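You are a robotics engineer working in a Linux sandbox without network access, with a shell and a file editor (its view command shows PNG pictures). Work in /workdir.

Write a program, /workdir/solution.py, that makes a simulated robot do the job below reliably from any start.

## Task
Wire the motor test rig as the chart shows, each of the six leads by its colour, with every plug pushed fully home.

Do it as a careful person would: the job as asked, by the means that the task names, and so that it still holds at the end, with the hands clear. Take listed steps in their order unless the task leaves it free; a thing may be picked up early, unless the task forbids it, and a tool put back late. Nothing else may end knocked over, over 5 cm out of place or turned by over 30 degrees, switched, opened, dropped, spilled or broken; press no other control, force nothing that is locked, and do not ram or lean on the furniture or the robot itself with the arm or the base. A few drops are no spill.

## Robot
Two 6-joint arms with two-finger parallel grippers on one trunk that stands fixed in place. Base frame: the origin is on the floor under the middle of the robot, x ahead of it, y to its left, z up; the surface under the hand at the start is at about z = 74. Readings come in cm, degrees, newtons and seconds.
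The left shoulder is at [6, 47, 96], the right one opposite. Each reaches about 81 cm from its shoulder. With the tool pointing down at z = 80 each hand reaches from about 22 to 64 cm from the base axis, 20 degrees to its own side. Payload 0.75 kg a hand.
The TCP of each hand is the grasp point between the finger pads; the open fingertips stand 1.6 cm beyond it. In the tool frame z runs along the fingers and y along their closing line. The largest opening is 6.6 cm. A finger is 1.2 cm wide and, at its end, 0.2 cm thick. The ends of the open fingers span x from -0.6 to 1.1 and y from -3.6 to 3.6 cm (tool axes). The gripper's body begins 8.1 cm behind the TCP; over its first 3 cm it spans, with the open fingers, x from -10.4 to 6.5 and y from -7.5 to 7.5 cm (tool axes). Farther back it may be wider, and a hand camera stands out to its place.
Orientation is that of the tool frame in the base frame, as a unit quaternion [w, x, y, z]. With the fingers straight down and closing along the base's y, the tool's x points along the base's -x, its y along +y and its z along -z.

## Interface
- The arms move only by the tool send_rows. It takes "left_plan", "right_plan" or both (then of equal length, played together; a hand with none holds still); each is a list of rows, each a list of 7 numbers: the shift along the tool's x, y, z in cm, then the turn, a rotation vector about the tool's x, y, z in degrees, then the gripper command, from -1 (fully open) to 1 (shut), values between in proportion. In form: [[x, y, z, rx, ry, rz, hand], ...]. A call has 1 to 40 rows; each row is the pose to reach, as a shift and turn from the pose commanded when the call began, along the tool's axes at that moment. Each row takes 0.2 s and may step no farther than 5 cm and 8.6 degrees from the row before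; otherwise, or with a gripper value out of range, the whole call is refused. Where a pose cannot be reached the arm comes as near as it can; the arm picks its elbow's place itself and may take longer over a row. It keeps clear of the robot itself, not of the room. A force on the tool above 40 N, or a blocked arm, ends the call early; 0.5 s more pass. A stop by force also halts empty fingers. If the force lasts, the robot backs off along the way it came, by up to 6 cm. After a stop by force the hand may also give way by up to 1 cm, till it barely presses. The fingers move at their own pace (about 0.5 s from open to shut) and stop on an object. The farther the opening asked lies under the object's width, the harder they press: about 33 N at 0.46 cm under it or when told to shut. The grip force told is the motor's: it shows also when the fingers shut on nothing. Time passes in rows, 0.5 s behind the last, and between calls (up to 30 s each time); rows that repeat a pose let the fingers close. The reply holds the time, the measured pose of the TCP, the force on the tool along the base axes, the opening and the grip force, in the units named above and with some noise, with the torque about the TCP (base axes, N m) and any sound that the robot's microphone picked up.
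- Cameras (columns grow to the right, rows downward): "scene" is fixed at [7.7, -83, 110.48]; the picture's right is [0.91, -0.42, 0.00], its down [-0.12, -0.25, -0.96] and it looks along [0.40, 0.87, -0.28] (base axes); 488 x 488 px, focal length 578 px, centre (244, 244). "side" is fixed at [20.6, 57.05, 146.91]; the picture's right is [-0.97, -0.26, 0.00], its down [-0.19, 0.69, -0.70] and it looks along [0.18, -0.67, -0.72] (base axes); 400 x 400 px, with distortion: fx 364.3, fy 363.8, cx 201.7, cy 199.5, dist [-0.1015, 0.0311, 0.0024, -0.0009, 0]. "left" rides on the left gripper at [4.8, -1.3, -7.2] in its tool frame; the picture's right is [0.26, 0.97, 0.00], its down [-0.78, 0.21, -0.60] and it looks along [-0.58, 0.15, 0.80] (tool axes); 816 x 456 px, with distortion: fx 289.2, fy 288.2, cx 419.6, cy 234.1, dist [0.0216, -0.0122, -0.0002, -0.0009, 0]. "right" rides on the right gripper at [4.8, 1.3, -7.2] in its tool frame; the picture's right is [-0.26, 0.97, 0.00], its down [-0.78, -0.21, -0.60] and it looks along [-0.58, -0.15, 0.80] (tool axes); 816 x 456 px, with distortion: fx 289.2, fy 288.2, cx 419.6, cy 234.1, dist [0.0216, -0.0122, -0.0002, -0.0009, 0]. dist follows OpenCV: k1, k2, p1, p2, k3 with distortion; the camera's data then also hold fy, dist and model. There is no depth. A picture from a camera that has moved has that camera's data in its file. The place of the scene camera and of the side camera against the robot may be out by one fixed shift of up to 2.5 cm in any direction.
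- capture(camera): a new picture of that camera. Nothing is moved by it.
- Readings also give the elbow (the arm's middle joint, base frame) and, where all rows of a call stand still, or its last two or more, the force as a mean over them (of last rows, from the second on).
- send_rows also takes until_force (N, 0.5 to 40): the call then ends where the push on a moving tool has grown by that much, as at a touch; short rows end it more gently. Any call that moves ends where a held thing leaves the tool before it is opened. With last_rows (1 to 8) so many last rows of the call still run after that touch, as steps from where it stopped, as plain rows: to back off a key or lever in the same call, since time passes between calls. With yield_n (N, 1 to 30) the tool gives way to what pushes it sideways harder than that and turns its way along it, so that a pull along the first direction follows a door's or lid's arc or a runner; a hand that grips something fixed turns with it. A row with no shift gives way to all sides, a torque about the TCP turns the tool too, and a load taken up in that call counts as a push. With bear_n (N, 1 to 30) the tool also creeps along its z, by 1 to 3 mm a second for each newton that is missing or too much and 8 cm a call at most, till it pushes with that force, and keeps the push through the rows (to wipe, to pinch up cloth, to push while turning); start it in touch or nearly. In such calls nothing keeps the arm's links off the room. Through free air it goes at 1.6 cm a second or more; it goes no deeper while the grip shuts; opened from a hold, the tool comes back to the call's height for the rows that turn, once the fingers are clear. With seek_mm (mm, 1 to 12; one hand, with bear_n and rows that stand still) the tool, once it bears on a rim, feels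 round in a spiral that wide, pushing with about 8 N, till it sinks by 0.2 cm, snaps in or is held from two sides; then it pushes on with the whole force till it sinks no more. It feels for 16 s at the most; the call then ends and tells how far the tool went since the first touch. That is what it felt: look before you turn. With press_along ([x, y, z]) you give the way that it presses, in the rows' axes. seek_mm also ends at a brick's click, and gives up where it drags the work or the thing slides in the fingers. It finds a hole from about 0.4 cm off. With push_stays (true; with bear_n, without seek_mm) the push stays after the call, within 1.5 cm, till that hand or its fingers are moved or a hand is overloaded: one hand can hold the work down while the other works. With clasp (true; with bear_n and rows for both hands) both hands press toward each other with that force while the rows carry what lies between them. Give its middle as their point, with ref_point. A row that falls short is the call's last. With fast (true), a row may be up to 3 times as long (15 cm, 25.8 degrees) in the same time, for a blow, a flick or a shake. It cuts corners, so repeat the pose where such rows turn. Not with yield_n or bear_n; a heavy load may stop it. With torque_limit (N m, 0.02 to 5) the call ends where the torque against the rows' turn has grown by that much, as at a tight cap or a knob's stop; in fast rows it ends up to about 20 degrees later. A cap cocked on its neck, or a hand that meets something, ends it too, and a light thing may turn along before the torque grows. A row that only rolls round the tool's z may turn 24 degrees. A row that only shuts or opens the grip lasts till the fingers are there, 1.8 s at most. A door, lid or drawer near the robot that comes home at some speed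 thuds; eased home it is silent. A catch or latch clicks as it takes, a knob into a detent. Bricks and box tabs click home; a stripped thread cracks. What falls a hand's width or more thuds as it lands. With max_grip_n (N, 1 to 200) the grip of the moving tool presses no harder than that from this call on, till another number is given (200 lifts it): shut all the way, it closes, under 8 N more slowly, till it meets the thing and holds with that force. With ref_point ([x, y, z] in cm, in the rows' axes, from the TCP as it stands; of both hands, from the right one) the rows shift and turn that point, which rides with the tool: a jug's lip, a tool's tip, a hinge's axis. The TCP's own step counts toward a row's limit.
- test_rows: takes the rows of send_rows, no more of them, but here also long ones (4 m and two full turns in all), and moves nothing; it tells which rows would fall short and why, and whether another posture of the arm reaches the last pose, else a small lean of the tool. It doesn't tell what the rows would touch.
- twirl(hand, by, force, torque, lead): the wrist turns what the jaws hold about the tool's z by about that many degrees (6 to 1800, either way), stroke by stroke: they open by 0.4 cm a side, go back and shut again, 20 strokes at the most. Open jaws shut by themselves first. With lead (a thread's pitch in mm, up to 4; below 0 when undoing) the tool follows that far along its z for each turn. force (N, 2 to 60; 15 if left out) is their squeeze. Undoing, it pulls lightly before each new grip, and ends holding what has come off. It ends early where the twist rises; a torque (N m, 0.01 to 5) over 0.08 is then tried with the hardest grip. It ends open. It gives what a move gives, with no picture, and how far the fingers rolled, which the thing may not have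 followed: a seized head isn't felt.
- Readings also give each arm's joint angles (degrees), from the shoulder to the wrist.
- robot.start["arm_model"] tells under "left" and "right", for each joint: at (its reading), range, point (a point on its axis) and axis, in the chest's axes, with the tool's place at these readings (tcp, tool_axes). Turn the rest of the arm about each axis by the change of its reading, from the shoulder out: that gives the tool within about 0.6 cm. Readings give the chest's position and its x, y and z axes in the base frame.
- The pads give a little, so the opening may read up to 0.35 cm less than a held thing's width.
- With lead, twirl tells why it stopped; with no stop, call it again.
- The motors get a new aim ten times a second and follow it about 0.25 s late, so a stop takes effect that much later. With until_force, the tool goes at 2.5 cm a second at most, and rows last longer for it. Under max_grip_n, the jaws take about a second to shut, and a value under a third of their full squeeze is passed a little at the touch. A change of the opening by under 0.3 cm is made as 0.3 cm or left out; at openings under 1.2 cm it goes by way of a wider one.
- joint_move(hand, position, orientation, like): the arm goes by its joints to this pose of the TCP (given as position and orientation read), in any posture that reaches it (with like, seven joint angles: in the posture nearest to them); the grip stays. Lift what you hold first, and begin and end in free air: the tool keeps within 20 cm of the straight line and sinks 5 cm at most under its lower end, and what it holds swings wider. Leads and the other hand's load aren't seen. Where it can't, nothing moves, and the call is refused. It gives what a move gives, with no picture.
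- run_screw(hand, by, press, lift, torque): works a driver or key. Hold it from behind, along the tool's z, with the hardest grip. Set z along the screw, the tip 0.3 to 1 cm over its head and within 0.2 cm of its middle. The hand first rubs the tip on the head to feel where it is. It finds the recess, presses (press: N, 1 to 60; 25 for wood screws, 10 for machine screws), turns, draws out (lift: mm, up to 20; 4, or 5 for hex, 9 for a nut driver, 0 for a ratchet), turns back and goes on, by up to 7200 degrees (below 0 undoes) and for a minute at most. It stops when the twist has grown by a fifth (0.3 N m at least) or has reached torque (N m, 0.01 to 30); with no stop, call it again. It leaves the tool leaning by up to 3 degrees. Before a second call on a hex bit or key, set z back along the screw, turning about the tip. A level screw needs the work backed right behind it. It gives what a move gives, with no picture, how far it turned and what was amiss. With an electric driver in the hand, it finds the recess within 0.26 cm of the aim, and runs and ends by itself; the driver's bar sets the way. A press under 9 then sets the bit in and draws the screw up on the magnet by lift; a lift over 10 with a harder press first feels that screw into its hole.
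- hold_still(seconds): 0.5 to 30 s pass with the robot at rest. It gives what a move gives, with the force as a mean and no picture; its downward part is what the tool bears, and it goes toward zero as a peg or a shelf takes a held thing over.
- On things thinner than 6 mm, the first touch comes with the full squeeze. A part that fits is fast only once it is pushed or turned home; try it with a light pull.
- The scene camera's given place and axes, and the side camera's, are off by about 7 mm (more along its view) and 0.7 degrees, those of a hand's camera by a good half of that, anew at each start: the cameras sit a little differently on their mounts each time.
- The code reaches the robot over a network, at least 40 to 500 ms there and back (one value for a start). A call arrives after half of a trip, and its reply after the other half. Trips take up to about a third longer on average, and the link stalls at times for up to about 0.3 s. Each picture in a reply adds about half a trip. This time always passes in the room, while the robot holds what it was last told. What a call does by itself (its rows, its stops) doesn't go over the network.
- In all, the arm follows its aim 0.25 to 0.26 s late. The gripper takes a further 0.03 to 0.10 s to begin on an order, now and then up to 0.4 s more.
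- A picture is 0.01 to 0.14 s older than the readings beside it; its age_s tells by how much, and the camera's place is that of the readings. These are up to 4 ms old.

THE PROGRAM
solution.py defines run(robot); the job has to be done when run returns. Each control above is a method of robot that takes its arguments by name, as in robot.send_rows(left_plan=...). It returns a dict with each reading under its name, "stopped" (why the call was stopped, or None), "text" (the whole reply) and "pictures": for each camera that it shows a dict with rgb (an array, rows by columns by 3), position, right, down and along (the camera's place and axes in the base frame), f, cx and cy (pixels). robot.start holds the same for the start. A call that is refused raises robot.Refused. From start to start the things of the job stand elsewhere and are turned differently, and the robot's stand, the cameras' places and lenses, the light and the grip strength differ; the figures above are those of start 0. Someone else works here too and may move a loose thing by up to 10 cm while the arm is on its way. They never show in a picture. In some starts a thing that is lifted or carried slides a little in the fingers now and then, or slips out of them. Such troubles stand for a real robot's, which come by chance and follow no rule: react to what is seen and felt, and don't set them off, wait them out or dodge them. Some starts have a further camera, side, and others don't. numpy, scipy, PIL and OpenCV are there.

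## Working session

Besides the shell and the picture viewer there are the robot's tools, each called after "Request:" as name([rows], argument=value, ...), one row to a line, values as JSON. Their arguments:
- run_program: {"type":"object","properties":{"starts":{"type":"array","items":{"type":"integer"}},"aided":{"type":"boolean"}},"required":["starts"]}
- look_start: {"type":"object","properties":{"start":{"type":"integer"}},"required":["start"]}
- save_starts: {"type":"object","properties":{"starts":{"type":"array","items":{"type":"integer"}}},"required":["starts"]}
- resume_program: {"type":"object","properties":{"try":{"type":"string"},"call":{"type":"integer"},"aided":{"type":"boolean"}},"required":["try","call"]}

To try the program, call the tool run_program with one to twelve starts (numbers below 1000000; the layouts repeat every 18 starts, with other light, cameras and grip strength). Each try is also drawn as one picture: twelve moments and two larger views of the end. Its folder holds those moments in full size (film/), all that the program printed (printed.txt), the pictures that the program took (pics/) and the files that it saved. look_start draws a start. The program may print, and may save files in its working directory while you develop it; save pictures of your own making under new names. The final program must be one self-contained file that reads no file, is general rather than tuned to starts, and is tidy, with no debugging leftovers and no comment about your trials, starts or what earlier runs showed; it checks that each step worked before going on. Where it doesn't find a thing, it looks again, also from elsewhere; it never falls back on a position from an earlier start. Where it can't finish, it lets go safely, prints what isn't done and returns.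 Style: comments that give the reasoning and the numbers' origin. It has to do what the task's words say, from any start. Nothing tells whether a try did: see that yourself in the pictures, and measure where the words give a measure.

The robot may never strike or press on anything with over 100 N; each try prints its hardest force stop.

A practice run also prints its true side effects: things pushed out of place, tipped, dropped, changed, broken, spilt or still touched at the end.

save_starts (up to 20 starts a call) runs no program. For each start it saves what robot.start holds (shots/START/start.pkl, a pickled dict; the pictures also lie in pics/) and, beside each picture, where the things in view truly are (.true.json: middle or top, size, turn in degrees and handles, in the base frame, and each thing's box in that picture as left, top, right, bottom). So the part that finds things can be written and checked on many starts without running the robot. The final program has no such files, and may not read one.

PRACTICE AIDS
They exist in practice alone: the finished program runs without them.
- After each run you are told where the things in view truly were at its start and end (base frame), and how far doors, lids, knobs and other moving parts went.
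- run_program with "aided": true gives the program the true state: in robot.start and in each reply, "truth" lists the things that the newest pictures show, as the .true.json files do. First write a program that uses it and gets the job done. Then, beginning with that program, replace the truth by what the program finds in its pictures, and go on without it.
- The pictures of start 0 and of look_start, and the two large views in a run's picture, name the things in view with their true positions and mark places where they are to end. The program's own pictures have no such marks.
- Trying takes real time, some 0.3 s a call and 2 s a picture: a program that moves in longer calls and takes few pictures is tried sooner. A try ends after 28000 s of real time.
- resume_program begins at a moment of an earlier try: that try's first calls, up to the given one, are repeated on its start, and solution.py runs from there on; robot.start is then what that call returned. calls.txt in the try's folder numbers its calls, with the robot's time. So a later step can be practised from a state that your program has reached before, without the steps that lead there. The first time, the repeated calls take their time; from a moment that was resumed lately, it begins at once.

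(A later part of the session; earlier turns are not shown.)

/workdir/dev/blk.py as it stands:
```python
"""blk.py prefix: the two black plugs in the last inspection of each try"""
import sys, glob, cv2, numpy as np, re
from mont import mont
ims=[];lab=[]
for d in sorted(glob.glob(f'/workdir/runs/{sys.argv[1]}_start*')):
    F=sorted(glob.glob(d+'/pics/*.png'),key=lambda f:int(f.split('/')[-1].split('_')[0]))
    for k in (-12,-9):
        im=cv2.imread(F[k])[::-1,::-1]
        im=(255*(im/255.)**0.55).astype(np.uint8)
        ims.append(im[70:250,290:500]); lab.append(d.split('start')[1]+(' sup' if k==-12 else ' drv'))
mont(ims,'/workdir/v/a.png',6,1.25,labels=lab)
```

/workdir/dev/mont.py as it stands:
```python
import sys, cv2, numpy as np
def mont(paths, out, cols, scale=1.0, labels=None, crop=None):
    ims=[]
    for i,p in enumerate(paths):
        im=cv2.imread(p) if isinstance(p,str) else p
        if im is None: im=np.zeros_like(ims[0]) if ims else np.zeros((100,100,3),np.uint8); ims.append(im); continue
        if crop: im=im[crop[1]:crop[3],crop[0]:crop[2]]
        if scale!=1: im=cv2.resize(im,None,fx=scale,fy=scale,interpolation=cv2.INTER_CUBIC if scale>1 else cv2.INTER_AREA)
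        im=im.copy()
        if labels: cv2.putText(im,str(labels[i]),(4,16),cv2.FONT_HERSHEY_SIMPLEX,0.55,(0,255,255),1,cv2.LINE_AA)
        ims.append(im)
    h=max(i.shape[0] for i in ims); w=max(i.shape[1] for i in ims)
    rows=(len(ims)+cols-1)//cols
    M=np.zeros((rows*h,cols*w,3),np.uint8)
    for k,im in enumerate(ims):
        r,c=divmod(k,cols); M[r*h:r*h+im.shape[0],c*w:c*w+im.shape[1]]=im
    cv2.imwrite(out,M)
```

Request:
run_program(starts=[300006,300007,300008,300009,300010,300011,300012,300013,300014,300015,300016,300017])

```text
start 300006: the program ran to its end; ended at 555 s after 367 calls; force stops 0; side effects: none; picture: runs/042_start300006/film.png
truly, at the start (base frame, cm): red lead middle [28.5, 16.4, 74.3]; red plug middle [40.5, 16.6, 74.6], turned -103.0 degrees; red plug middle [39.3, 11.1, 74.6], turned -103.0 degrees; green lead middle [31.8, 25.3, 74.3]; green plug middle [43.6, 27.2, 74.6], turned -94.0 degrees; green plug middle [43.2, 21.6, 74.6], turned -94.0 degrees; blue lead middle [34.4, -3.6, 74.5]; blue plug middle [43.2, 4.6, 74.6], turned -64.0 degrees; blue plug middle [45.7, -0.1, 74.6], turned -57.0 degrees; yellow lead middle [33.6, -7.5, 74.5]; yellow plug middle [46.1, -9.4, 74.6], turned -112.0 degrees; yellow plug middle [43.0, -14.6, 74.6], turned -108.0 degrees; white lead middle [32.7, -15.5, 74.3]; white plug middle [43.7, -20.1, 74.6], turned -126.0 degrees; white plug middle [40.4, -24.6, 74.6], turned -126.0 degrees; black lead middle [32.4, -33.3, 74.3]
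truly, at the end (base frame, cm): red lead middle [39.2, 12.1, 76.0]; red plug middle [50.1, 20.5, 78.1], turned -89.0 degrees; red plug middle [50.1, 4.0, 78.0], turned -90.0 degrees; green lead middle [41.1, 14.4, 76.7]; green plug middle [50.0, 28.4, 78.1], turned -89.0 degrees; green plug middle [50.1, 0.4, 78.0], turned -90.0 degrees; blue lead middle [41.5, -0.3, 76.0]; blue plug middle [50.1, 12.5, 78.0], turned -89.0 degrees; blue plug middle [50.1, -3.2, 78.0], turned -89.0 degrees; yellow lead middle [41.3, -9.6, 76.0]; yellow plug middle [50.4, -6.8, 78.0], turned -90.0 degrees; yellow plug middle [50.4, -22.0, 78.0], turned -91.0 degrees; white lead middle [39.6, -20.5, 75.9]; white plug middle [50.1, -10.4, 78.0], turned -89.0 degrees; white plug middle [50.1, -30.4, 78.0], turned -92.0 degrees; black lead middle [40.7, -27.2, 76.2]

start 300007: the program ran to its end; ended at 636 s after 383 calls; force stops 0; side effects: none; picture: runs/042_start300007/film.png
truly, at the start (base frame, cm): red lead middle [26.6, 10.7, 74.4]; red plug middle [38.7, 13.7, 74.6], turned -84.0 degrees; red plug middle [37.6, 8.8, 74.6], turned -85.0 degrees; green lead middle [27.9, 33.0, 74.3]; green plug middle [39.5, 30.0, 74.6], turned -118.0 degrees; green plug middle [36.9, 25.1, 74.6], turned -118.0 degrees; blue lead middle [28.4, 3.7, 74.4]; blue plug middle [40.2, 1.6, 74.6], turned -112.0 degrees; blue plug middle [38.0, -3.6, 74.6], turned -113.0 degrees; yellow lead middle [33.6, -8.1, 74.3]; yellow plug middle [45.4, -3.8, 74.6], turned -99.0 degrees; yellow plug middle [44.5, -9.3, 74.6], turned -99.0 degrees; white lead middle [31.6, -29.3, 74.4]; white plug middle [41.1, -21.7, 74.6], turned -65.0 degrees; white plug middle [43.0, -26.4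, 74.6], turned -62.0 degrees; black lead middle [33.9, -32.3, 74.4]
truly, at the end (base frame, cm): red lead middle [40.6, 9.0, 79.1]; red plug middle [50.1, 20.5, 78.0], turned -89.0 degrees; red plug middle [50.1, 4.0, 78.0], turned -90.0 degrees; green lead middle [41.1, 14.6, 76.3]; green plug middle [50.0, 28.4, 78.0], turned -88.0 degrees; green plug middle [50.1, 0.4, 78.0], turned -91.0 degrees; blue lead middle [39.1, 4.7, 75.9]; blue plug middle [50.1, 12.5, 78.0], turned -89.0 degrees; blue plug middle [50.1, -3.2, 78.0], turned -90.0 degrees; yellow lead middle [39.6, -16.0, 75.9]; yellow plug middle [50.4, -6.8, 78.0], turned -90.0 degrees; yellow plug middle [50.4, -22.0, 78.0], turned -90.0 degrees; white lead middle [39.6, -20.7, 75.9]; white plug middle [50.1, -10.4, 77.9], turned -89.0 degrees; white plug middle [50.1, -30.5, 78.0], turned -90.0 degrees; black lead middle [40.7, -27.2, 76.4]

start 300008: the program ran to its end; ended at 790 s after 475 calls; force stops 0; side effects: none; picture: runs/042_start300008/film.png
truly, at the start (base frame, cm): red lead middle [39.3, 4.1, 74.4]; red plug middle [50.7, 8.2, 74.6], turned -88.0 degrees; red plug middle [50.9, 2.7, 74.6], turned -88.0 degrees; green lead middle [29.0, 12.7, 74.3]; green plug middle [40.9, 13.9, 74.6], turned -98.0 degrees; green plug middle [40.2, 8.4, 74.6], turned -98.0 degrees; blue lead middle [39.4, -1.6, 74.3]; blue plug middle [51.4, -1.8, 74.6], turned -105.0 degrees; blue plug middle [50.0, -7.2, 74.6], turned -105.0 degrees; yellow lead middle [33.4, -21.6, 74.4]; yellow plug middle [43.5, -15.8, 74.6], turned -78.0 degrees; yellow plug middle [46.2, -21.0, 74.6], turned -81.0 degrees; white lead middle [33.2, -27.7, 74.3]; white plug middle [45.2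, -30.7, 74.6], turned -113.0 degrees; white plug middle [42.1, -35.2, 74.6], turned -119.0 degrees; black lead middle [37.8, -48.9, 74.3]
truly, at the end (base frame, cm): red lead middle [44.2, 1.9, 75.9]; red plug middle [55.1, 10.5, 78.0], turned -90.0 degrees; red plug middle [55.1, -6.0, 78.0], turned -91.0 degrees; green lead middle [46.1, 4.4, 76.6]; green plug middle [55.1, 18.5, 78.0], turned -89.0 degrees; green plug middle [55.1, -9.6, 78.0], turned -88.0 degrees; blue lead middle [44.1, -5.4, 75.9]; blue plug middle [55.0, 2.4, 77.9], turned -88.0 degrees; blue plug middle [55.1, -13.3, 78.0], turned -88.0 degrees; yellow lead middle [44.1, -24.5, 75.9]; yellow plug middle [55.4, -16.8, 78.0], turned -90.0 degrees; yellow plug middle [55.4, -32.0, 78.0], turned -90.0 degrees; white lead middle [44.6, -30.5, 75.9]; white plug middle [55.1, -20.4, 77.9], turned -89.0 degrees; white plug middle [55.1, -40.5, 78.0], turned -91.0 degrees; black lead middle [45.7, -37.3, 76.3]

start 300009: the program ran to its end; ended at 618 s after 398 calls; force stops 0; side effects: none; picture: runs/042_start300009/film.png
truly, at the start (base frame, cm): red lead middle [39.4, 6.7, 74.3]; red plug middle [51.2, 9.1, 74.6], turned -92.0 degrees; red plug middle [51.0, 3.5, 74.6], turned -92.0 degrees; green lead middle [36.0, 18.7, 74.3]; green plug middle [46.1, 25.1, 74.6], turned -71.0 degrees; green plug middle [47.9, 19.8, 74.6], turned -71.0 degrees; blue lead middle [35.1, -3.4, 74.4]; blue plug middle [46.5, -0.8, 74.6], turned -90.0 degrees; blue plug middle [46.9, -4.9, 74.6], turned -85.0 degrees; yellow lead middle [38.5, -8.8, 74.3]; yellow plug middle [50.5, -11.5, 74.6], turned -115.0 degrees; yellow plug middle [48.0, -16.5, 74.6], turned -116.0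 degrees; white lead middle [28.7, -27.5, 74.3]; white plug middle [40.0, -23.4, 74.6], turned -84.0 degrees; white plug middle [40.6, -29.0, 74.6], turned -84.0 degrees; black lead middle [26.2, -41.7, 74.2]
truly, at the end (base frame, cm): red lead middle [44.2, 7.4, 75.7]; red plug middle [55.1, 15.5, 78.0], turned -90.0 degrees; red plug middle [55.1, -1.0, 77.9], turned -90.0 degrees; green lead middle [46.1, 9.5, 76.5]; green plug middle [55.1, 23.5, 78.0], turned -89.0 degrees; green plug middle [55.1, -4.6, 78.0], turned -90.0 degrees; blue lead middle [44.1, -0.7, 75.9]; blue plug middle [55.1, 7.5, 77.9], turned -89.0 degrees; blue plug middle [55.1, -8.2, 78.0], turned -90.0 degrees; yellow lead middle [44.1, -19.1, 75.9]; yellow plug middle [55.4, -11.8, 78.0], turned -90.0 degrees; yellow plug middle [55.3, -27.0, 78.0], turned -90.0 degrees; white lead middle [44.5, -25.6, 75.9]; white plug middle [55.1, -15.4, 77.9], turned -89.0 degrees; white plug middle [55.1, -35.5, 78.0], turned -91.0 degrees; black lead middle [45.8, -32.3, 76.2]

start 300010: the program ran to its end; ended at 671 s after 409 calls; force stops 0; side effects: none; picture: runs/042_start300010/film.png
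truly, at the start (base frame, cm): red lead middle [28.8, 14.5, 74.3]; red plug middle [40.3, 17.7, 74.6], turned -88.0 degrees; red plug middle [40.5, 12.1, 74.6], turned -88.0 degrees; green lead middle [28.7, 27.7, 74.3]; green plug middle [40.4, 29.8, 74.6], turned -93.0 degrees; green plug middle [40.1, 24.2, 74.6], turned -93.0 degrees; blue lead middle [30.7, 3.7, 74.3]; blue plug middle [42.4, 1.2, 74.6], turned -115.0 degrees; blue plug middle [40.0, -3.8, 74.6], turned -115.0 degrees; yellow lead middle [29.3, -13.5, 74.3]; yellow plug middle [41.1, -10.4, 74.6], turned -89.0 degrees; yellow plug middle [41.3, -16.0, 74.6], turned -89.0 degrees; white lead middle [26.8, -29.4, 74.3]; white plug middle [36.1, -21.7, 74.6], turned -64.0 degrees; white plug middle [38.5, -26.8, 74.6], turned -64.0 degrees; black lead middle [30.4, -36.8, 74.3]
truly, at the end (base frame, cm): red lead middle [39.2, 12.2, 76.0]; red plug middle [50.1, 20.5, 78.0], turned -89.0 degrees; red plug middle [50.1, 4.0, 78.0], turned -91.0 degrees; green lead middle [41.0, 14.4, 76.7]; green plug middle [50.0, 28.5, 78.0], turned -88.0 degrees; green plug middle [50.0, 0.4, 78.0], turned -90.0 degrees; blue lead middle [39.1, 4.8, 76.1]; blue plug middle [50.1, 12.5, 78.0], turned -90.0 degrees; blue plug middle [50.1, -3.2, 78.1], turned -91.0 degrees; yellow lead middle [39.1, -14.3, 75.9]; yellow plug middle [50.4, -6.8, 78.0], turned -90.0 degrees; yellow plug middle [50.3, -22.0, 78.0], turned -90.0 degrees; white lead middle [39.6, -20.6, 76.0]; white plug middle [50.1, -10.4, 78.0], turned -90.0 degrees; white plug middle [50.1, -30.5, 78.0], turned -90.0 degrees; black lead middle [40.8, -27.1, 76.4]

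start 300011: the program ran to its end; ended at 724 s after 439 calls; force stops 0; side effects: none; picture: runs/042_start300011/film.png
truly, at the start (base frame, cm): red lead middle [28.4, 7.6, 74.3]; red plug middle [40.1, 10.2, 74.6], turned -91.0 degrees; red plug middle [40.0, 4.6, 74.6], turned -91.0 degrees; green lead middle [31.4, 19.9, 74.3]; green plug middle [43.4, 20.2, 74.6], turned -102.0 degrees; green plug middle [42.2, 14.7, 74.6], turned -102.0 degrees; blue lead middle [32.7, -9.0, 74.3]; blue plug middle [42.6, -2.2, 74.6], turned -69.0 degrees; blue plug middle [44.6, -7.4, 74.6], turned -69.0 degrees; yellow lead middle [31.6, -18.2, 74.3]; yellow plug middle [43.4, -15.0, 74.6], turned -88.0 degrees; yellow plug middle [43.6, -20.6, 74.6], turned -88.0 degrees; white lead middle [33.3, -28.1, 74.3]; white plug middle [45.3, -26.8, 74.6], turned -97.0 degrees; white plug middle [44.6, -32.4, 74.6], turned -97.0 degrees; black lead middle [26.3, -47.0, 74.3]
truly, at the end (base frame, cm): red lead middle [39.2, 7.4, 75.9]; red plug middle [50.1, 15.5, 78.0], turned -90.0 degrees; red plug middle [50.1, -1.0, 78.0], turned -90.0 degrees; green lead middle [41.1, 9.5, 76.7]; green plug middle [50.1, 23.5, 78.0], turned -90.0 degrees; green plug middle [50.1, -4.6, 78.0], turned -90.0 degrees; blue lead middle [39.1, -0.3, 76.0]; blue plug middle [50.1, 7.5, 78.0], turned -90.0 degrees; blue plug middle [50.1, -8.2, 78.0], turned -91.0 degrees; yellow lead middle [39.1, -19.1, 75.8]; yellow plug middle [50.4, -11.8, 78.0], turned -90.0 degrees; yellow plug middle [50.4, -27.0, 78.0], turned -90.0 degrees; white lead middle [39.7, -25.3, 75.8]; white plug middle [50.1, -15.4, 77.9], turned -90.0 degrees; white plug middle [50.1,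 -35.5, 78.0], turned -91.0 degrees; black lead middle [40.7, -32.3, 76.2]

start 300012: the program ran to its end; ended at 1210 s after 761 calls; force stops 0; side effects: none; picture: runs/042_start300012/film.png
truly, at the start (base frame, cm): red lead middle [33.7, 1.9, 74.3]; red plug middle [45.6, 1.0, 74.6], turned -108.0 degrees; red plug middle [43.9, -4.3, 74.6], turned -108.0 degrees; green lead middle [35.0, 19.1, 74.3]; green plug middle [46.7, 17.0, 74.6], turned -113.0 degrees; green plug middle [44.5, 11.8, 74.6], turned -113.0 degrees; blue lead middle [34.3, -14.8, 74.3]; blue plug middle [45.8, -11.6, 74.6], turned -88.0 degrees; blue plug middle [46.0, -17.2, 74.6], turned -88.0 degrees; yellow lead middle [32.2, -26.4, 74.3]; yellow plug middle [43.8, -22.5, 74.6], turned -85.0 degrees; yellow plug middle [44.3, -28.0, 74.6], turned -85.0 degrees; white lead middle [33.9, -35.3, 75.7]; white plug middle [45.1, -32.8, 74.8], turned -150.0 degrees; white plug middle [45.4, -37.8, 74.8], turned -14.0 degrees; black lead middle [34.1, -40.3, 74.4]
truly, at the end (base frame, cm): red lead middle [39.2, -2.7, 75.9]; red plug middle [50.1, 5.5, 78.0], turned -90.0 degrees; red plug middle [50.1, -11.0, 78.0], turned -90.0 degrees; green lead middle [41.1, -0.6, 76.5]; green plug middle [50.1, 13.5, 78.0], turned -88.0 degrees; green plug middle [50.1, -14.6, 77.9], turned -90.0 degrees; blue lead middle [39.1, -10.3, 75.9]; blue plug middle [50.1, -2.5, 78.0], turned -90.0 degrees; blue plug middle [50.1, -18.2, 78.0], turned -90.0 degrees; yellow lead middle [39.5, -30.1, 76.0]; yellow plug middle [50.4, -21.8, 78.0], turned -90.0 degrees; yellow plug middle [50.4, -37.0, 78.0], turned -90.0 degrees; white lead middle [43.4, -37.7, 76.3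]; white plug middle [50.1, -25.5, 78.0], turned 93.0 degrees; white plug middle [50.1, -45.5, 77.9], turned 91.0 degrees; black lead middle [40.7, -41.4, 76.1]

start 300013: the program ran to its end; ended at 716 s after 401 calls; force stops 0; side effects: none; picture: runs/042_start300013/film.png
truly, at the start (base frame, cm): red lead middle [32.2, 7.6, 74.3]; red plug middle [43.5, 11.5, 74.6], turned -84.0 degrees; red plug middle [44.0, 5.9, 74.6], turned -84.0 degrees; green lead middle [29.5, 20.9, 74.3]; green plug middle [41.4, 21.7, 74.6], turned -99.0 degrees; green plug middle [40.5, 16.2, 74.6], turned -99.0 degrees; blue lead middle [33.6, -5.3, 74.3]; blue plug middle [45.1, -1.7, 74.6], turned -86.0 degrees; blue plug middle [45.4, -7.3, 74.6], turned -86.0 degrees; yellow lead middle [26.4, -15.8, 74.4]; yellow plug middle [37.9, -11.0, 74.6], turned -77.0 degrees; yellow plug middle [38.3, -16.2, 74.7], turned -77.0 degrees; white lead middle [31.8, -22.8, 74.4]; white plug middle [43.7, -23.7, 74.6], turned -106.0 degrees; white plug middle [42.0, -29.0, 74.6], turned -109.0 degrees; black lead middle [32.9, -40.1, 74.3]
truly, at the end (base frame, cm): red lead middle [39.2, 7.4, 75.9]; red plug middle [50.1, 15.5, 78.0], turned -90.0 degrees; red plug middle [50.1, -1.0, 78.0], turned -91.0 degrees; green lead middle [41.0, 9.4, 76.6]; green plug middle [50.0, 23.4, 78.0], turned -88.0 degrees; green plug middle [50.1, -4.6, 78.0], turned -91.0 degrees; blue lead middle [39.1, -0.4, 76.0]; blue plug middle [50.1, 7.5, 78.0], turned -89.0 degrees; blue plug middle [50.1, -8.2, 78.0], turned -91.0 degrees; yellow lead middle [39.1, -19.3, 75.9]; yellow plug middle [50.4, -11.8, 78.0], turned -90.0 degrees; yellow plug middle [50.4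, -27.0, 78.0], turned -90.0 degrees; white lead middle [39.6, -25.5, 76.0]; white plug middle [50.1, -15.5, 78.0], turned -88.0 degrees; white plug middle [50.1, -35.5, 78.0], turned -90.0 degrees; black lead middle [40.8, -32.2, 76.3]

start 300014: the program ran to its end; ended at 695 s after 419 calls; force stops 0; side effects: none; picture: runs/042_start300014/film.png
truly, at the start (base frame, cm): red lead middle [28.2, 10.9, 74.3]; red plug middle [38.5, 17.1, 74.6], turned -73.0 degrees; red plug middle [40.2, 11.7, 74.6], turned -73.0 degrees; green lead middle [29.8, 28.2, 74.3]; green plug middle [41.7, 28.8, 74.6], turned -101.0 degrees; green plug middle [40.7, 23.3, 74.6], turned -101.0 degrees; blue lead middle [26.9, 0.2, 74.4]; blue plug middle [38.5, 3.8, 74.6], turned -87.0 degrees; blue plug middle [38.5, -2.0, 74.6], turned -84.0 degrees; yellow lead middle [31.7, -4.9, 74.3]; yellow plug middle [43.7, -7.1, 74.6], turned -114.0 degrees; yellow plug middle [41.5, -12.2, 74.6], turned -114.0 degrees; white lead middle [30.8, -24.9, 74.3]; white plug middle [41.4, -19.1, 74.6], turned -75.0 degrees; white plug middle [42.8, -24.5, 74.6], turned -75.0 degrees; black lead middle [26.8, -32.6, 74.3]
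truly, at the end (base frame, cm): red lead middle [39.2, 12.4, 76.0]; red plug middle [50.1, 20.5, 78.0], turned -90.0 degrees; red plug middle [50.1, 4.0, 78.0], turned -90.0 degrees; green lead middle [41.1, 14.5, 76.6]; green plug middle [50.1, 28.5, 78.0], turned -89.0 degrees; green plug middle [50.1, 0.4, 78.0], turned -90.0 degrees; blue lead middle [39.1, 4.7, 76.0]; blue plug middle [50.1, 12.5, 78.0], turned -89.0 degrees; blue plug middle [50.1, -3.2, 78.0], turned -90.0 degrees; yellow lead middle [39.1, -14.2, 75.9]; yellow plug middle [50.4, -6.8, 78.0], turned -90.0 degrees; yellow plug middle [50.3, -22.0, 78.0], turned -90.0 degrees; white lead middle [39.6, -20.6, 75.9]; white plug middle [50.1, -10.4, 77.9], turned -90.0 degrees; white plug middle [50.1, -30.5, 78.0], turned -90.0 degrees; black lead middle [40.7, -27.2, 76.4]

start 300015: the program ran to its end; ended at 740 s after 415 calls; force stops 0; side effects: none; picture: runs/042_start300015/film.png
truly, at the start (base frame, cm): red lead middle [30.3, -0.3, 74.3]; red plug middle [41.8, 3.0, 74.6], turned -88.0 degrees; red plug middle [42.1, -2.6, 74.6], turned -88.0 degrees; green lead middle [29.2, 9.6, 74.3]; green plug middle [38.5, 17.0, 74.6], turned -65.0 degrees; green plug middle [40.9, 12.0, 74.6], turned -65.0 degrees; blue lead middle [40.0, -13.6, 74.3]; blue plug middle [50.0, -7.0, 74.6], turned -70.0 degrees; blue plug middle [51.9, -12.2, 74.6], turned -70.0 degrees; yellow lead middle [32.9, -23.4, 74.3]; yellow plug middle [44.5, -19.3, 74.6], turned -84.0 degrees; yellow plug middle [45.1, -24.9, 74.6], turned -84.0 degrees; white lead middle [37.5, -36.0, 74.3]; white plug middle [47.5, -32.5, 74.6], turned -64.0 degrees; white plug middle [49.9,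 -37.5, 74.6], turned -64.0 degrees; black lead middle [26.7, -41.0, 74.2]
truly, at the end (base frame, cm): red lead middle [44.2, 2.5, 75.9]; red plug middle [55.1, 10.5, 78.0], turned -90.0 degrees; red plug middle [55.1, -6.0, 78.0], turned -91.0 degrees; green lead middle [46.1, 4.6, 76.8]; green plug middle [55.1, 18.5, 78.0], turned -89.0 degrees; green plug middle [55.1, -9.6, 78.1], turned -91.0 degrees; blue lead middle [44.1, -5.4, 76.0]; blue plug middle [55.1, 2.5, 78.0], turned -90.0 degrees; blue plug middle [55.1, -13.2, 78.0], turned -90.0 degrees; yellow lead middle [44.1, -24.4, 76.0]; yellow plug middle [55.4, -16.8, 78.0], turned -90.0 degrees; yellow plug middle [55.4, -32.0, 78.0], turned -90.0 degrees; white lead middle [45.0, -29.1, 76.1]; white plug middle [55.1, -20.4, 78.0], turned -90.0 degrees; white plug middle [55.1, -40.5, 78.0], turned -90.0 degrees; black lead middle [45.8, -37.2, 76.3]

start 300016: the program ran to its end; ended at 724 s after 440 calls; force stops 0; side effects: none; picture: runs/042_start300016/film.png
truly, at the start (base frame, cm): red lead middle [32.8, 29.0, 74.3]; red plug middle [44.1, 25.0, 74.6], turned -123.0 degrees; red plug middle [41.0, 20.3, 74.6], turned -123.0 degrees; green lead middle [32.5, 39.9, 74.3]; green plug middle [43.9, 36.2, 74.6], turned -121.0 degrees; green plug middle [41.0, 31.5, 74.6], turned -121.0 degrees; blue lead middle [29.0, 7.4, 74.3]; blue plug middle [39.4, 13.4, 74.6], turned -73.0 degrees; blue plug middle [41.0, 8.1, 74.6], turned -73.0 degrees; yellow lead middle [30.9, -1.7, 74.3]; yellow plug middle [41.9, 3.8, 74.6], turned -76.0 degrees; yellow plug middle [43.2, -1.6, 74.6], turned -76.0 degrees; white lead middle [26.8, -14.5, 74.3]; white plug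 middle [37.4, -8.9, 74.6], turned -76.0 degrees; white plug middle [38.8, -14.4, 74.6], turned -76.0 degrees; black lead middle [33.4, -23.2, 74.3]
truly, at the end (base frame, cm): red lead middle [39.2, 22.4, 75.9]; red plug middle [50.1, 30.5, 78.0], turned -90.0 degrees; red plug middle [50.1, 14.0, 78.0], turned -91.0 degrees; green lead middle [41.1, 24.5, 76.6]; green plug middle [50.1, 38.5, 78.0], turned -90.0 degrees; green plug middle [50.1, 10.4, 78.0], turned -90.0 degrees; blue lead middle [39.1, 14.7, 76.0]; blue plug middle [50.1, 22.5, 78.0], turned -89.0 degrees; blue plug middle [50.1, 6.8, 78.0], turned -91.0 degrees; yellow lead middle [39.1, -4.4, 75.9]; yellow plug middle [50.4, 3.2, 78.0], turned -90.0 degrees; yellow plug middle [50.4, -12.0, 78.0], turned -90.0 degrees; white lead middle [39.6, -10.6, 75.8]; white plug middle [50.1, -0.4, 78.0], turned -90.0 degrees; white plug middle [50.1, -20.5, 77.9], turned -90.0 degrees; black lead middle [40.7, -17.3, 76.4]

start 300017: the program ran to its end; ended at 732 s after 456 calls; force stops 1, the hardest at 46 N; side effects: none; picture: runs/042_start300017/film.png
truly, at the start (base frame, cm): red lead middle [31.3, 3.7, 74.3]; red plug middle [39.1, 12.8, 74.6], turned -54.0 degrees; red plug middle [42.4, 8.3, 74.6], turned -56.0 degrees; green lead middle [27.7, 18.0, 74.3]; green plug middle [36.6, 26.0, 74.6], turned -61.0 degrees; green plug middle [39.3, 21.1, 74.6], turned -61.0 degrees; blue lead middle [27.2, -5.3, 74.5]; blue plug middle [38.1, 0.9, 74.6], turned -69.0 degrees; blue plug middle [37.9, -3.4, 74.6], turned -61.0 degrees; yellow lead middle [35.0, -8.1, 74.3]; yellow plug middle [47.0, -7.4, 74.6], turned -104.0 degrees; yellow plug middle [46.3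, -13.0, 74.6], turned -102.0 degrees; white lead middle [28.9, -24.2, 74.3]; white plug middle [40.5, -21.0, 74.6], turned -88.0 degrees; white plug middle [40.7, -26.6, 74.6], turned -88.0 degrees; black lead middle [28.4, -36.3, 74.3]
truly, at the end (base frame, cm): red lead middle [39.2, 12.2, 75.9]; red plug middle [50.1, 20.5, 78.0], turned -89.0 degrees; red plug middle [50.1, 4.0, 78.1], turned -90.0 degrees; green lead middle [41.1, 14.5, 76.8]; green plug middle [50.1, 28.5, 78.0], turned -88.0 degrees; green plug middle [50.1, 0.4, 78.0], turned -90.0 degrees; blue lead middle [39.1, 4.6, 76.0]; blue plug middle [50.1, 12.5, 78.0], turned -89.0 degrees; blue plug middle [50.1, -3.2, 78.0], turned -90.0 degrees; yellow lead middle [39.1, -14.3, 75.9]; yellow plug middle [50.4, -6.8, 78.0], turned -90.0 degrees; yellow plug middle [50.4, -22.0, 78.0], turned -90.0 degrees; white lead middle [39.6, -20.5, 75.9]; white plug middle [50.1, -10.4, 78.0], turned -90.0 degrees; white plug middle [50.1, -30.5, 78.0], turned -91.0 degrees; black lead middle [40.7, -27.1, 76.3]
```

```bash
cd /workdir; cp dev/clean036.py solution.py; for r in $(ls runs | grep start3000); do f=runs/$r/log.txt; echo "$r attempts $(grep -c -- '->' $f) failpick $(grep -c 'FAILED pick' $f) failins $(grep -c 'FAILED insert' $f) untwist $(grep -c UNTWIST $f) slid $(grep -c 'STOP.*slid' $f) left $(grep -c 'STOP.*left the tool' $f) force $(grep -c 'STOP.*force' $f) $(grep OPEN $f)"; done
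```

```text
042_start300006 attempts 12 failpick 0 failins 0 untwist 0 slid 0 left 0 force 0 OPEN [] t 554.8 call 367
042_start300007 attempts 12 failpick 0 failins 0 untwist 0 slid 0 left 0 force 0 OPEN [] t 635.8 call 383
042_start300008 attempts 14 failpick 0 failins 0 untwist 0 slid 0 left 0 force 0 OPEN [] t 790.0 call 475
042_start300009 attempts 15 failpick 2 failins 0 untwist 0 slid 0 left 0 force 0 OPEN [] t 618.0 call 398
042_start300010 attempts 15 failpick 0 failins 1 untwist 0 slid 0 left 0 force 0 OPEN [] t 670.9 call 409
042_start300011 attempts 16 failpick 1 failins 0 untwist 0 slid 0 left 0 force 0 OPEN [] t 723.6 call 439
042_start300012 attempts 29 failpick 5 failins 3 untwist 0 slid 0 left 0 force 0 OPEN [] t 1210.1 call 761
042_start300013 attempts 15 failpick 0 failins 1 untwist 0 slid 0 left 1 force 0 OPEN [] t 715.9 call 401
042_start300014 attempts 15 failpick 0 failins 1 untwist 0 slid 0 left 0 force 0 OPEN [] t 694.9 call 419
042_start300015 attempts 15 failpick 0 failins 0 untwist 0 slid 0 left 0 force 0 OPEN [] t 739.8 call 415
042_start300016 attempts 14 failpick 1 failins 0 untwist 0 slid 0 left 0 force 0 OPEN [] t 724.2 call 440
042_start300017 attempts 14 failpick 0 failins 1 untwist 0 slid 0 left 0 force 1 OPEN [] t 732.1 call 456
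```

```bash
cd /workdir/dev; python blk.py 042; python lg.py 042_start300012 | cut -c1-235 | sed -n '2,34p'; echo; python lg.py 042_start300017 | grep -E "STOP|FAILED" | cut -c1-420; python lg.py 042_start300013 | grep -E "STOP|FAILED" | cut -c1-320
```

```text
@47 yellow1(44,-28 5°)(43,-23 5°) | driver R30 o2.3 | h0.94.. g1.18 i0.81 a0.78 s0.86 A.. 8:0.86 14:1.57*
@68 yellow1(44,-28 1°) | probe R20 o2.3 | h0.92. g1.18 i0.83 a0.79 s0.8 A..... 8:0.86 14:1.47*
@91 blue1(46,-12 2°)(46,-17 2°) | driver R30 | h0.99.. g1.6 i0.97 a0.96 s0.86 A.. 8:0.47 14:0.93*
@112 blue1(46,-12 2°) | Z motor R30 | h0.99... g1.6 i0.96 a0.95 s0.84 A.... 8:0.5 14:0.96*
@136 red1(46,1 -17°)(44,-4 -18°) | X motor L30 | h0.97..... g1.6 i0.95 a0.94 s0.86 A.... 8:0.4 14:1.04*
@163 red1(44,-4 -18°) | R10 b5.6 o1.3 r0.01 covered STAGE [43.78 -9.04] -30 | h0.83. g0.26
@177 red1(43,-8 -30°) | driver R30 | h0.98.. g1.6 i0.97 a0.97 s0.87 A..... 8:0.42 14:1.01*
@202 white1(45,-38 -11° r62)(45,-33 -171° r-89)
@204 black1(41,-49 -29°)(46,-45 -28°) | driver R30 o2.3 | h0.86.. g1.18 i0.69 a0.69 s0.89 A.. 8:0.49 14:1.02*
@225 black1(41,-48 -49°) | supply R20 o2.3 | h0.92... g1.18 i0.7 a0.62 s0.98 A..... 8:0.46 14:0.99*
@250 green1(44,12 -24°)(47,17 -24°) | Y motor L25 | h0.97.. d0.26 g1.6 i0.71 a0.71 s0.85 A.... 8:0.42 14:0.9*
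@274 green1(45,12 12°) | L20 o2.3 STAGE [42.28 -2.04] -34 | h0.98. g1.6
@288 green1(41,-1 -35°) | driver R25 | h0.98. g2.69 FAILED pick
@297 green1(41,-1 -35°) | driver R30 b2.0 | h0.95. g2.69 FAILED pick
@305 green1(41,-1 -35°) | driver R20 b1.0 skew12 o2.6 | h0.99.... g1.6 i0.69 a0.7 s0.82 A.. 8:0.14 14:0.47 W i0.68 a0.69 s0.83 A.. 8:0.19 14:0.28 W i0.64 a0.67 s0.82 A... 8:0.2 14:0.6 20:0.78 26:1.01*
@356 white2(44,-32 15°)(45,-36 -15°) | R10 b1.0 o2.3 r0.24 STAGE [ 45.27 -26.04] 20 | h0.71. g1.6
@370 white3(46,-37 -13°)(43,-28 55°) | driver R25 b1.0 o2.3 r0.12 | h0.88^7 tilted 18. g1.6 i0.85 a0.85 s0.86 A.. 8:0.52 14:0.91*
@396 white1(48,-36 -17°) | R10 b4.1 o1.3 r0.03 covered STAGE [ 45.27 -41.04] -30 | h0.92. d0.25 g0.22
@409 white6(46,-38 -21° r32) | R10 b4.6 o1.3 r0.47 covered STAGE [ 45.26 -44.04] -35 | h0.38 FAILED pick
@424 white10(48,-27 29° r-30) | TUG R0 b18.1 o1.6 covered |.... g0.26
@455 white5(43,-37 -35°) | TUG R10 b10.6 o1.6 r0.29 covered |. d0.28 g0.22
@473 white1(39,-35 -56° r-67).... d0.62 topple right 10 -1.0 [ 0.06  0.35 -0.21 -0.51 -0.2   0.07]
@483 white2(38,-39 -78°) | jog unit R15 o2.3 r0.02 | h0.93^10 tilted 10.. g1.6 i0.81 a0.8 s0.86 A.. 8:0.11 14:0.32 W i0.75 awkward 18.852706706753047 [  1.61  28.89 104.16   0.86  40.45  -0.15] False FAILED insert
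@518 s0.82 blas:0.55/0.02 s0.78 whij:0.2/-0.32 s0.88 whij:0.26/0.06 s0.75 yelp:0.96/-0.0 s0.65 blad:0.76/-0.05 s0.7 whid:0.94/-0.17 s0.7 yeld:0.97/-0.03 s0.87 blud:0.97/-0.04 s0.86 gred:0.96/-0.06 s0.88 redd:0.97/-0.01 s0.7 bluZ:0.96/0
@557 white1(41,-42 -49°) | jog unit R10 o2.3 | h0.94^20 tilted None FAILED pick
@561 white1(41,-42 -49°) | jog unit R-5 b2.0 skew-24 o3.5 | h0.91^18.. g1.6 i0.38 AGAIN0.8(0.49,0.26,1.21) a0.79 s0.84 A.. 8:0.16 14:0.5 W i0.59 a0.74 s0.81 A... 8:0.29 14:0.81 20:1.23 26:1.43 W i0.23 AGAIN0.82(-0.71,-0.36,12.7) a0.78 
@621 white1(41,-43 -43°) | TUG R10 b8.6 skew37 o1.6 covered |. g0.54
@643 white2(40,-37 -29°) | R20 b2.0 r0.26 SKIM STAGE [ 43.77 -42.04] -33 | h0.84^10. g1.6
@658 white1(43,-41 -30°) | jog unit R10 b1.0 skew-12 o3.0 r0.04 | h0.78^18 tilted None FAILED pick
@663 white1(43,-41 -30°) | R20 o2.3 r0.12 STAGE [ 40.76 -45.04] -45 | h0.77^17. g1.6
@676 white1(40,-44 -50°) | jog unit R2 skew-12 o3.0 | h0.84^18.. g1.6 i0.78 a0.8 s0.8 A.... 8:0.06 14:0.32 W i0.43 AGAIN0.75(-0.15,0.29,-16.55) awkward 19.202372746754264 [  1.59  29.16 105.07   0.95  38.2   -0.2 ] False FAILED insert
@710 white1(40,-45 -50°) | jog unit R2 skew-12 o3.0 | h0.87^18. g1.6 i0.75 a0.77 s0.83 A.... 8:0.36 14:0.55 20:0.9 26:1.38*
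@735 s0.82 blas:0.53/-0.04 s0.76 whij:0.87/-0.05 s0.76 yelp:0.96/-0.01 s0.66 blad:0.77/-0.06 s0.67 whid:0.92/-0.03 s0.67 yeld:0.98/-0.03 s0.86 blud:0.98/-0.03 s0.9 gred:0.96/-0.06 s0.9 redd:0.97/-0.0 s0.71 bluZ:0.94/0.05 s0.68 redX:0.9

@165 red2(45,3 -28°) | driver L30 | h0.97.. g1.58 i0.95 a0.95 s0.81 A. 8:0.21 14:0.44 W i0.94 a0.95 s0.79 A..... 8:0.46 14:0.62 20:0.86 STOP 202 stopped in row 6 (left hand): the force on the tool passed its limit at 46 N (the readings are from after the stop); the commanded pose is now the measured one 26:1.47*
@350 green1(45,23 -15°) | driver L35 skew12 o3.0 | h0.96.. d0.22 g1.6 i0.46 AGAIN0.92(-0.08,0.28,-29.59) awkward -2.741486412850435 [47.95 75.72 11.24 -4.8  88.85 46.42] False FAILED insert
@290 green1(40,16 -9°)(41,22 -10°) | Y motor L30 | h0.98.. g1.58 STOP 301 stopped in row 1 (left hand): the held thing left the tool; the commanded pose is now the measured one lost 0.0 s0.71 greY:0.0/-0.0 s0.8 greY:0.0/0.0 FAILED insert
```

View /workdir/v/a.png

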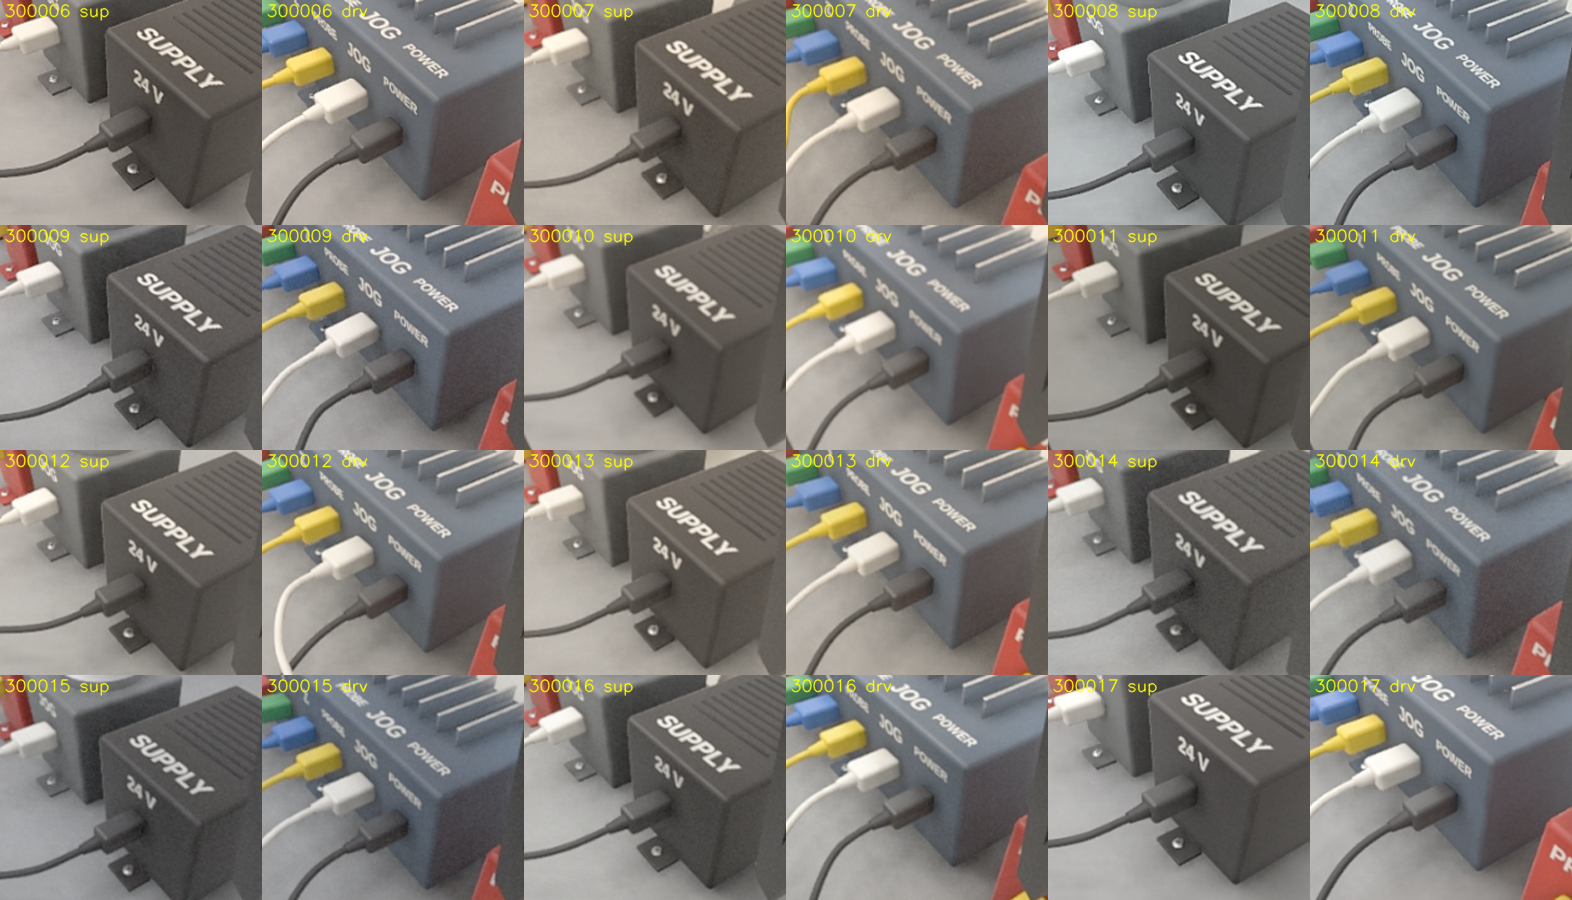

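```bash
cd /workdir/dev; diff -rq src src_run042; python mkclean.py; cp ../solution.py clean043.py; grep -nE "open\(|pickle|truth|imwrite|note\(|checkpoint" ../solution.py; ls ../runs | grep -c "start4000"; sed -n 1566,1592p ../solution.py
```

```text
1816 lines; long: []
unused def run
unused in descend {'self'}
unused in close_look {'self'}
unused in in_hand {'self'}
unused in let_go {'self'}
0
            if way.socket:
                way = bench.direct([grasp._replace(site=site)], way.socket)
                if way is None or way.arm is not arm or not arm.move(raised(site, 3.5) @ fingertips(way.pitch)):
                    return way, None
        if grasp.by_body and not grasp.skims and abs(roll_of(plug)) > 10 and not on_its_side(plug, lead):
            site = bench.rolled(way, site, plug)
        # The pads give by 0.5 to 1.1 mm on a plug, and by less if a cable is caught beside it.
        low, high = (2 * lead.body[0] - 0.3, 2 * lead.body[0] - 0.04) if grasp.by_body else (EMPTY, 0.75)
        if self.descend(arm, site, way.pitch, grasp.opening):
            arm.set_gap(0)
        # A rolled plug may be caught by its narrow sides or across its corners. Held so, it can only be moved aside.
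        narrow, diagonal = 2 * lead.body[1] - 0.3, 2 * norm(lead.body)
        cornered = high < arm.gap < diagonal and abs(roll_of(plug) - roll_of(site)) > 15
        askew = grasp.by_body and (narrow < arm.gap < low or cornered)
        if askew and way.socket:
            way = bench.untwisting(way)
        if not (low < arm.gap < high or askew and way.socket is None):
            self.let_go(arm, grasp.opening)
            return way, None
        held = inv(arm.tool) @ plug
        if grasp.draw:
            arm.move(grasp.drawn @ arm.tool, stride=1.0, free=False)
        return way, held

    def let_go(self, arm, opening):
        """Opens no wider than needed, so as to spare the neighbours, and goes up and a little away from the rig."""
        arm.set_gap(opening)
```

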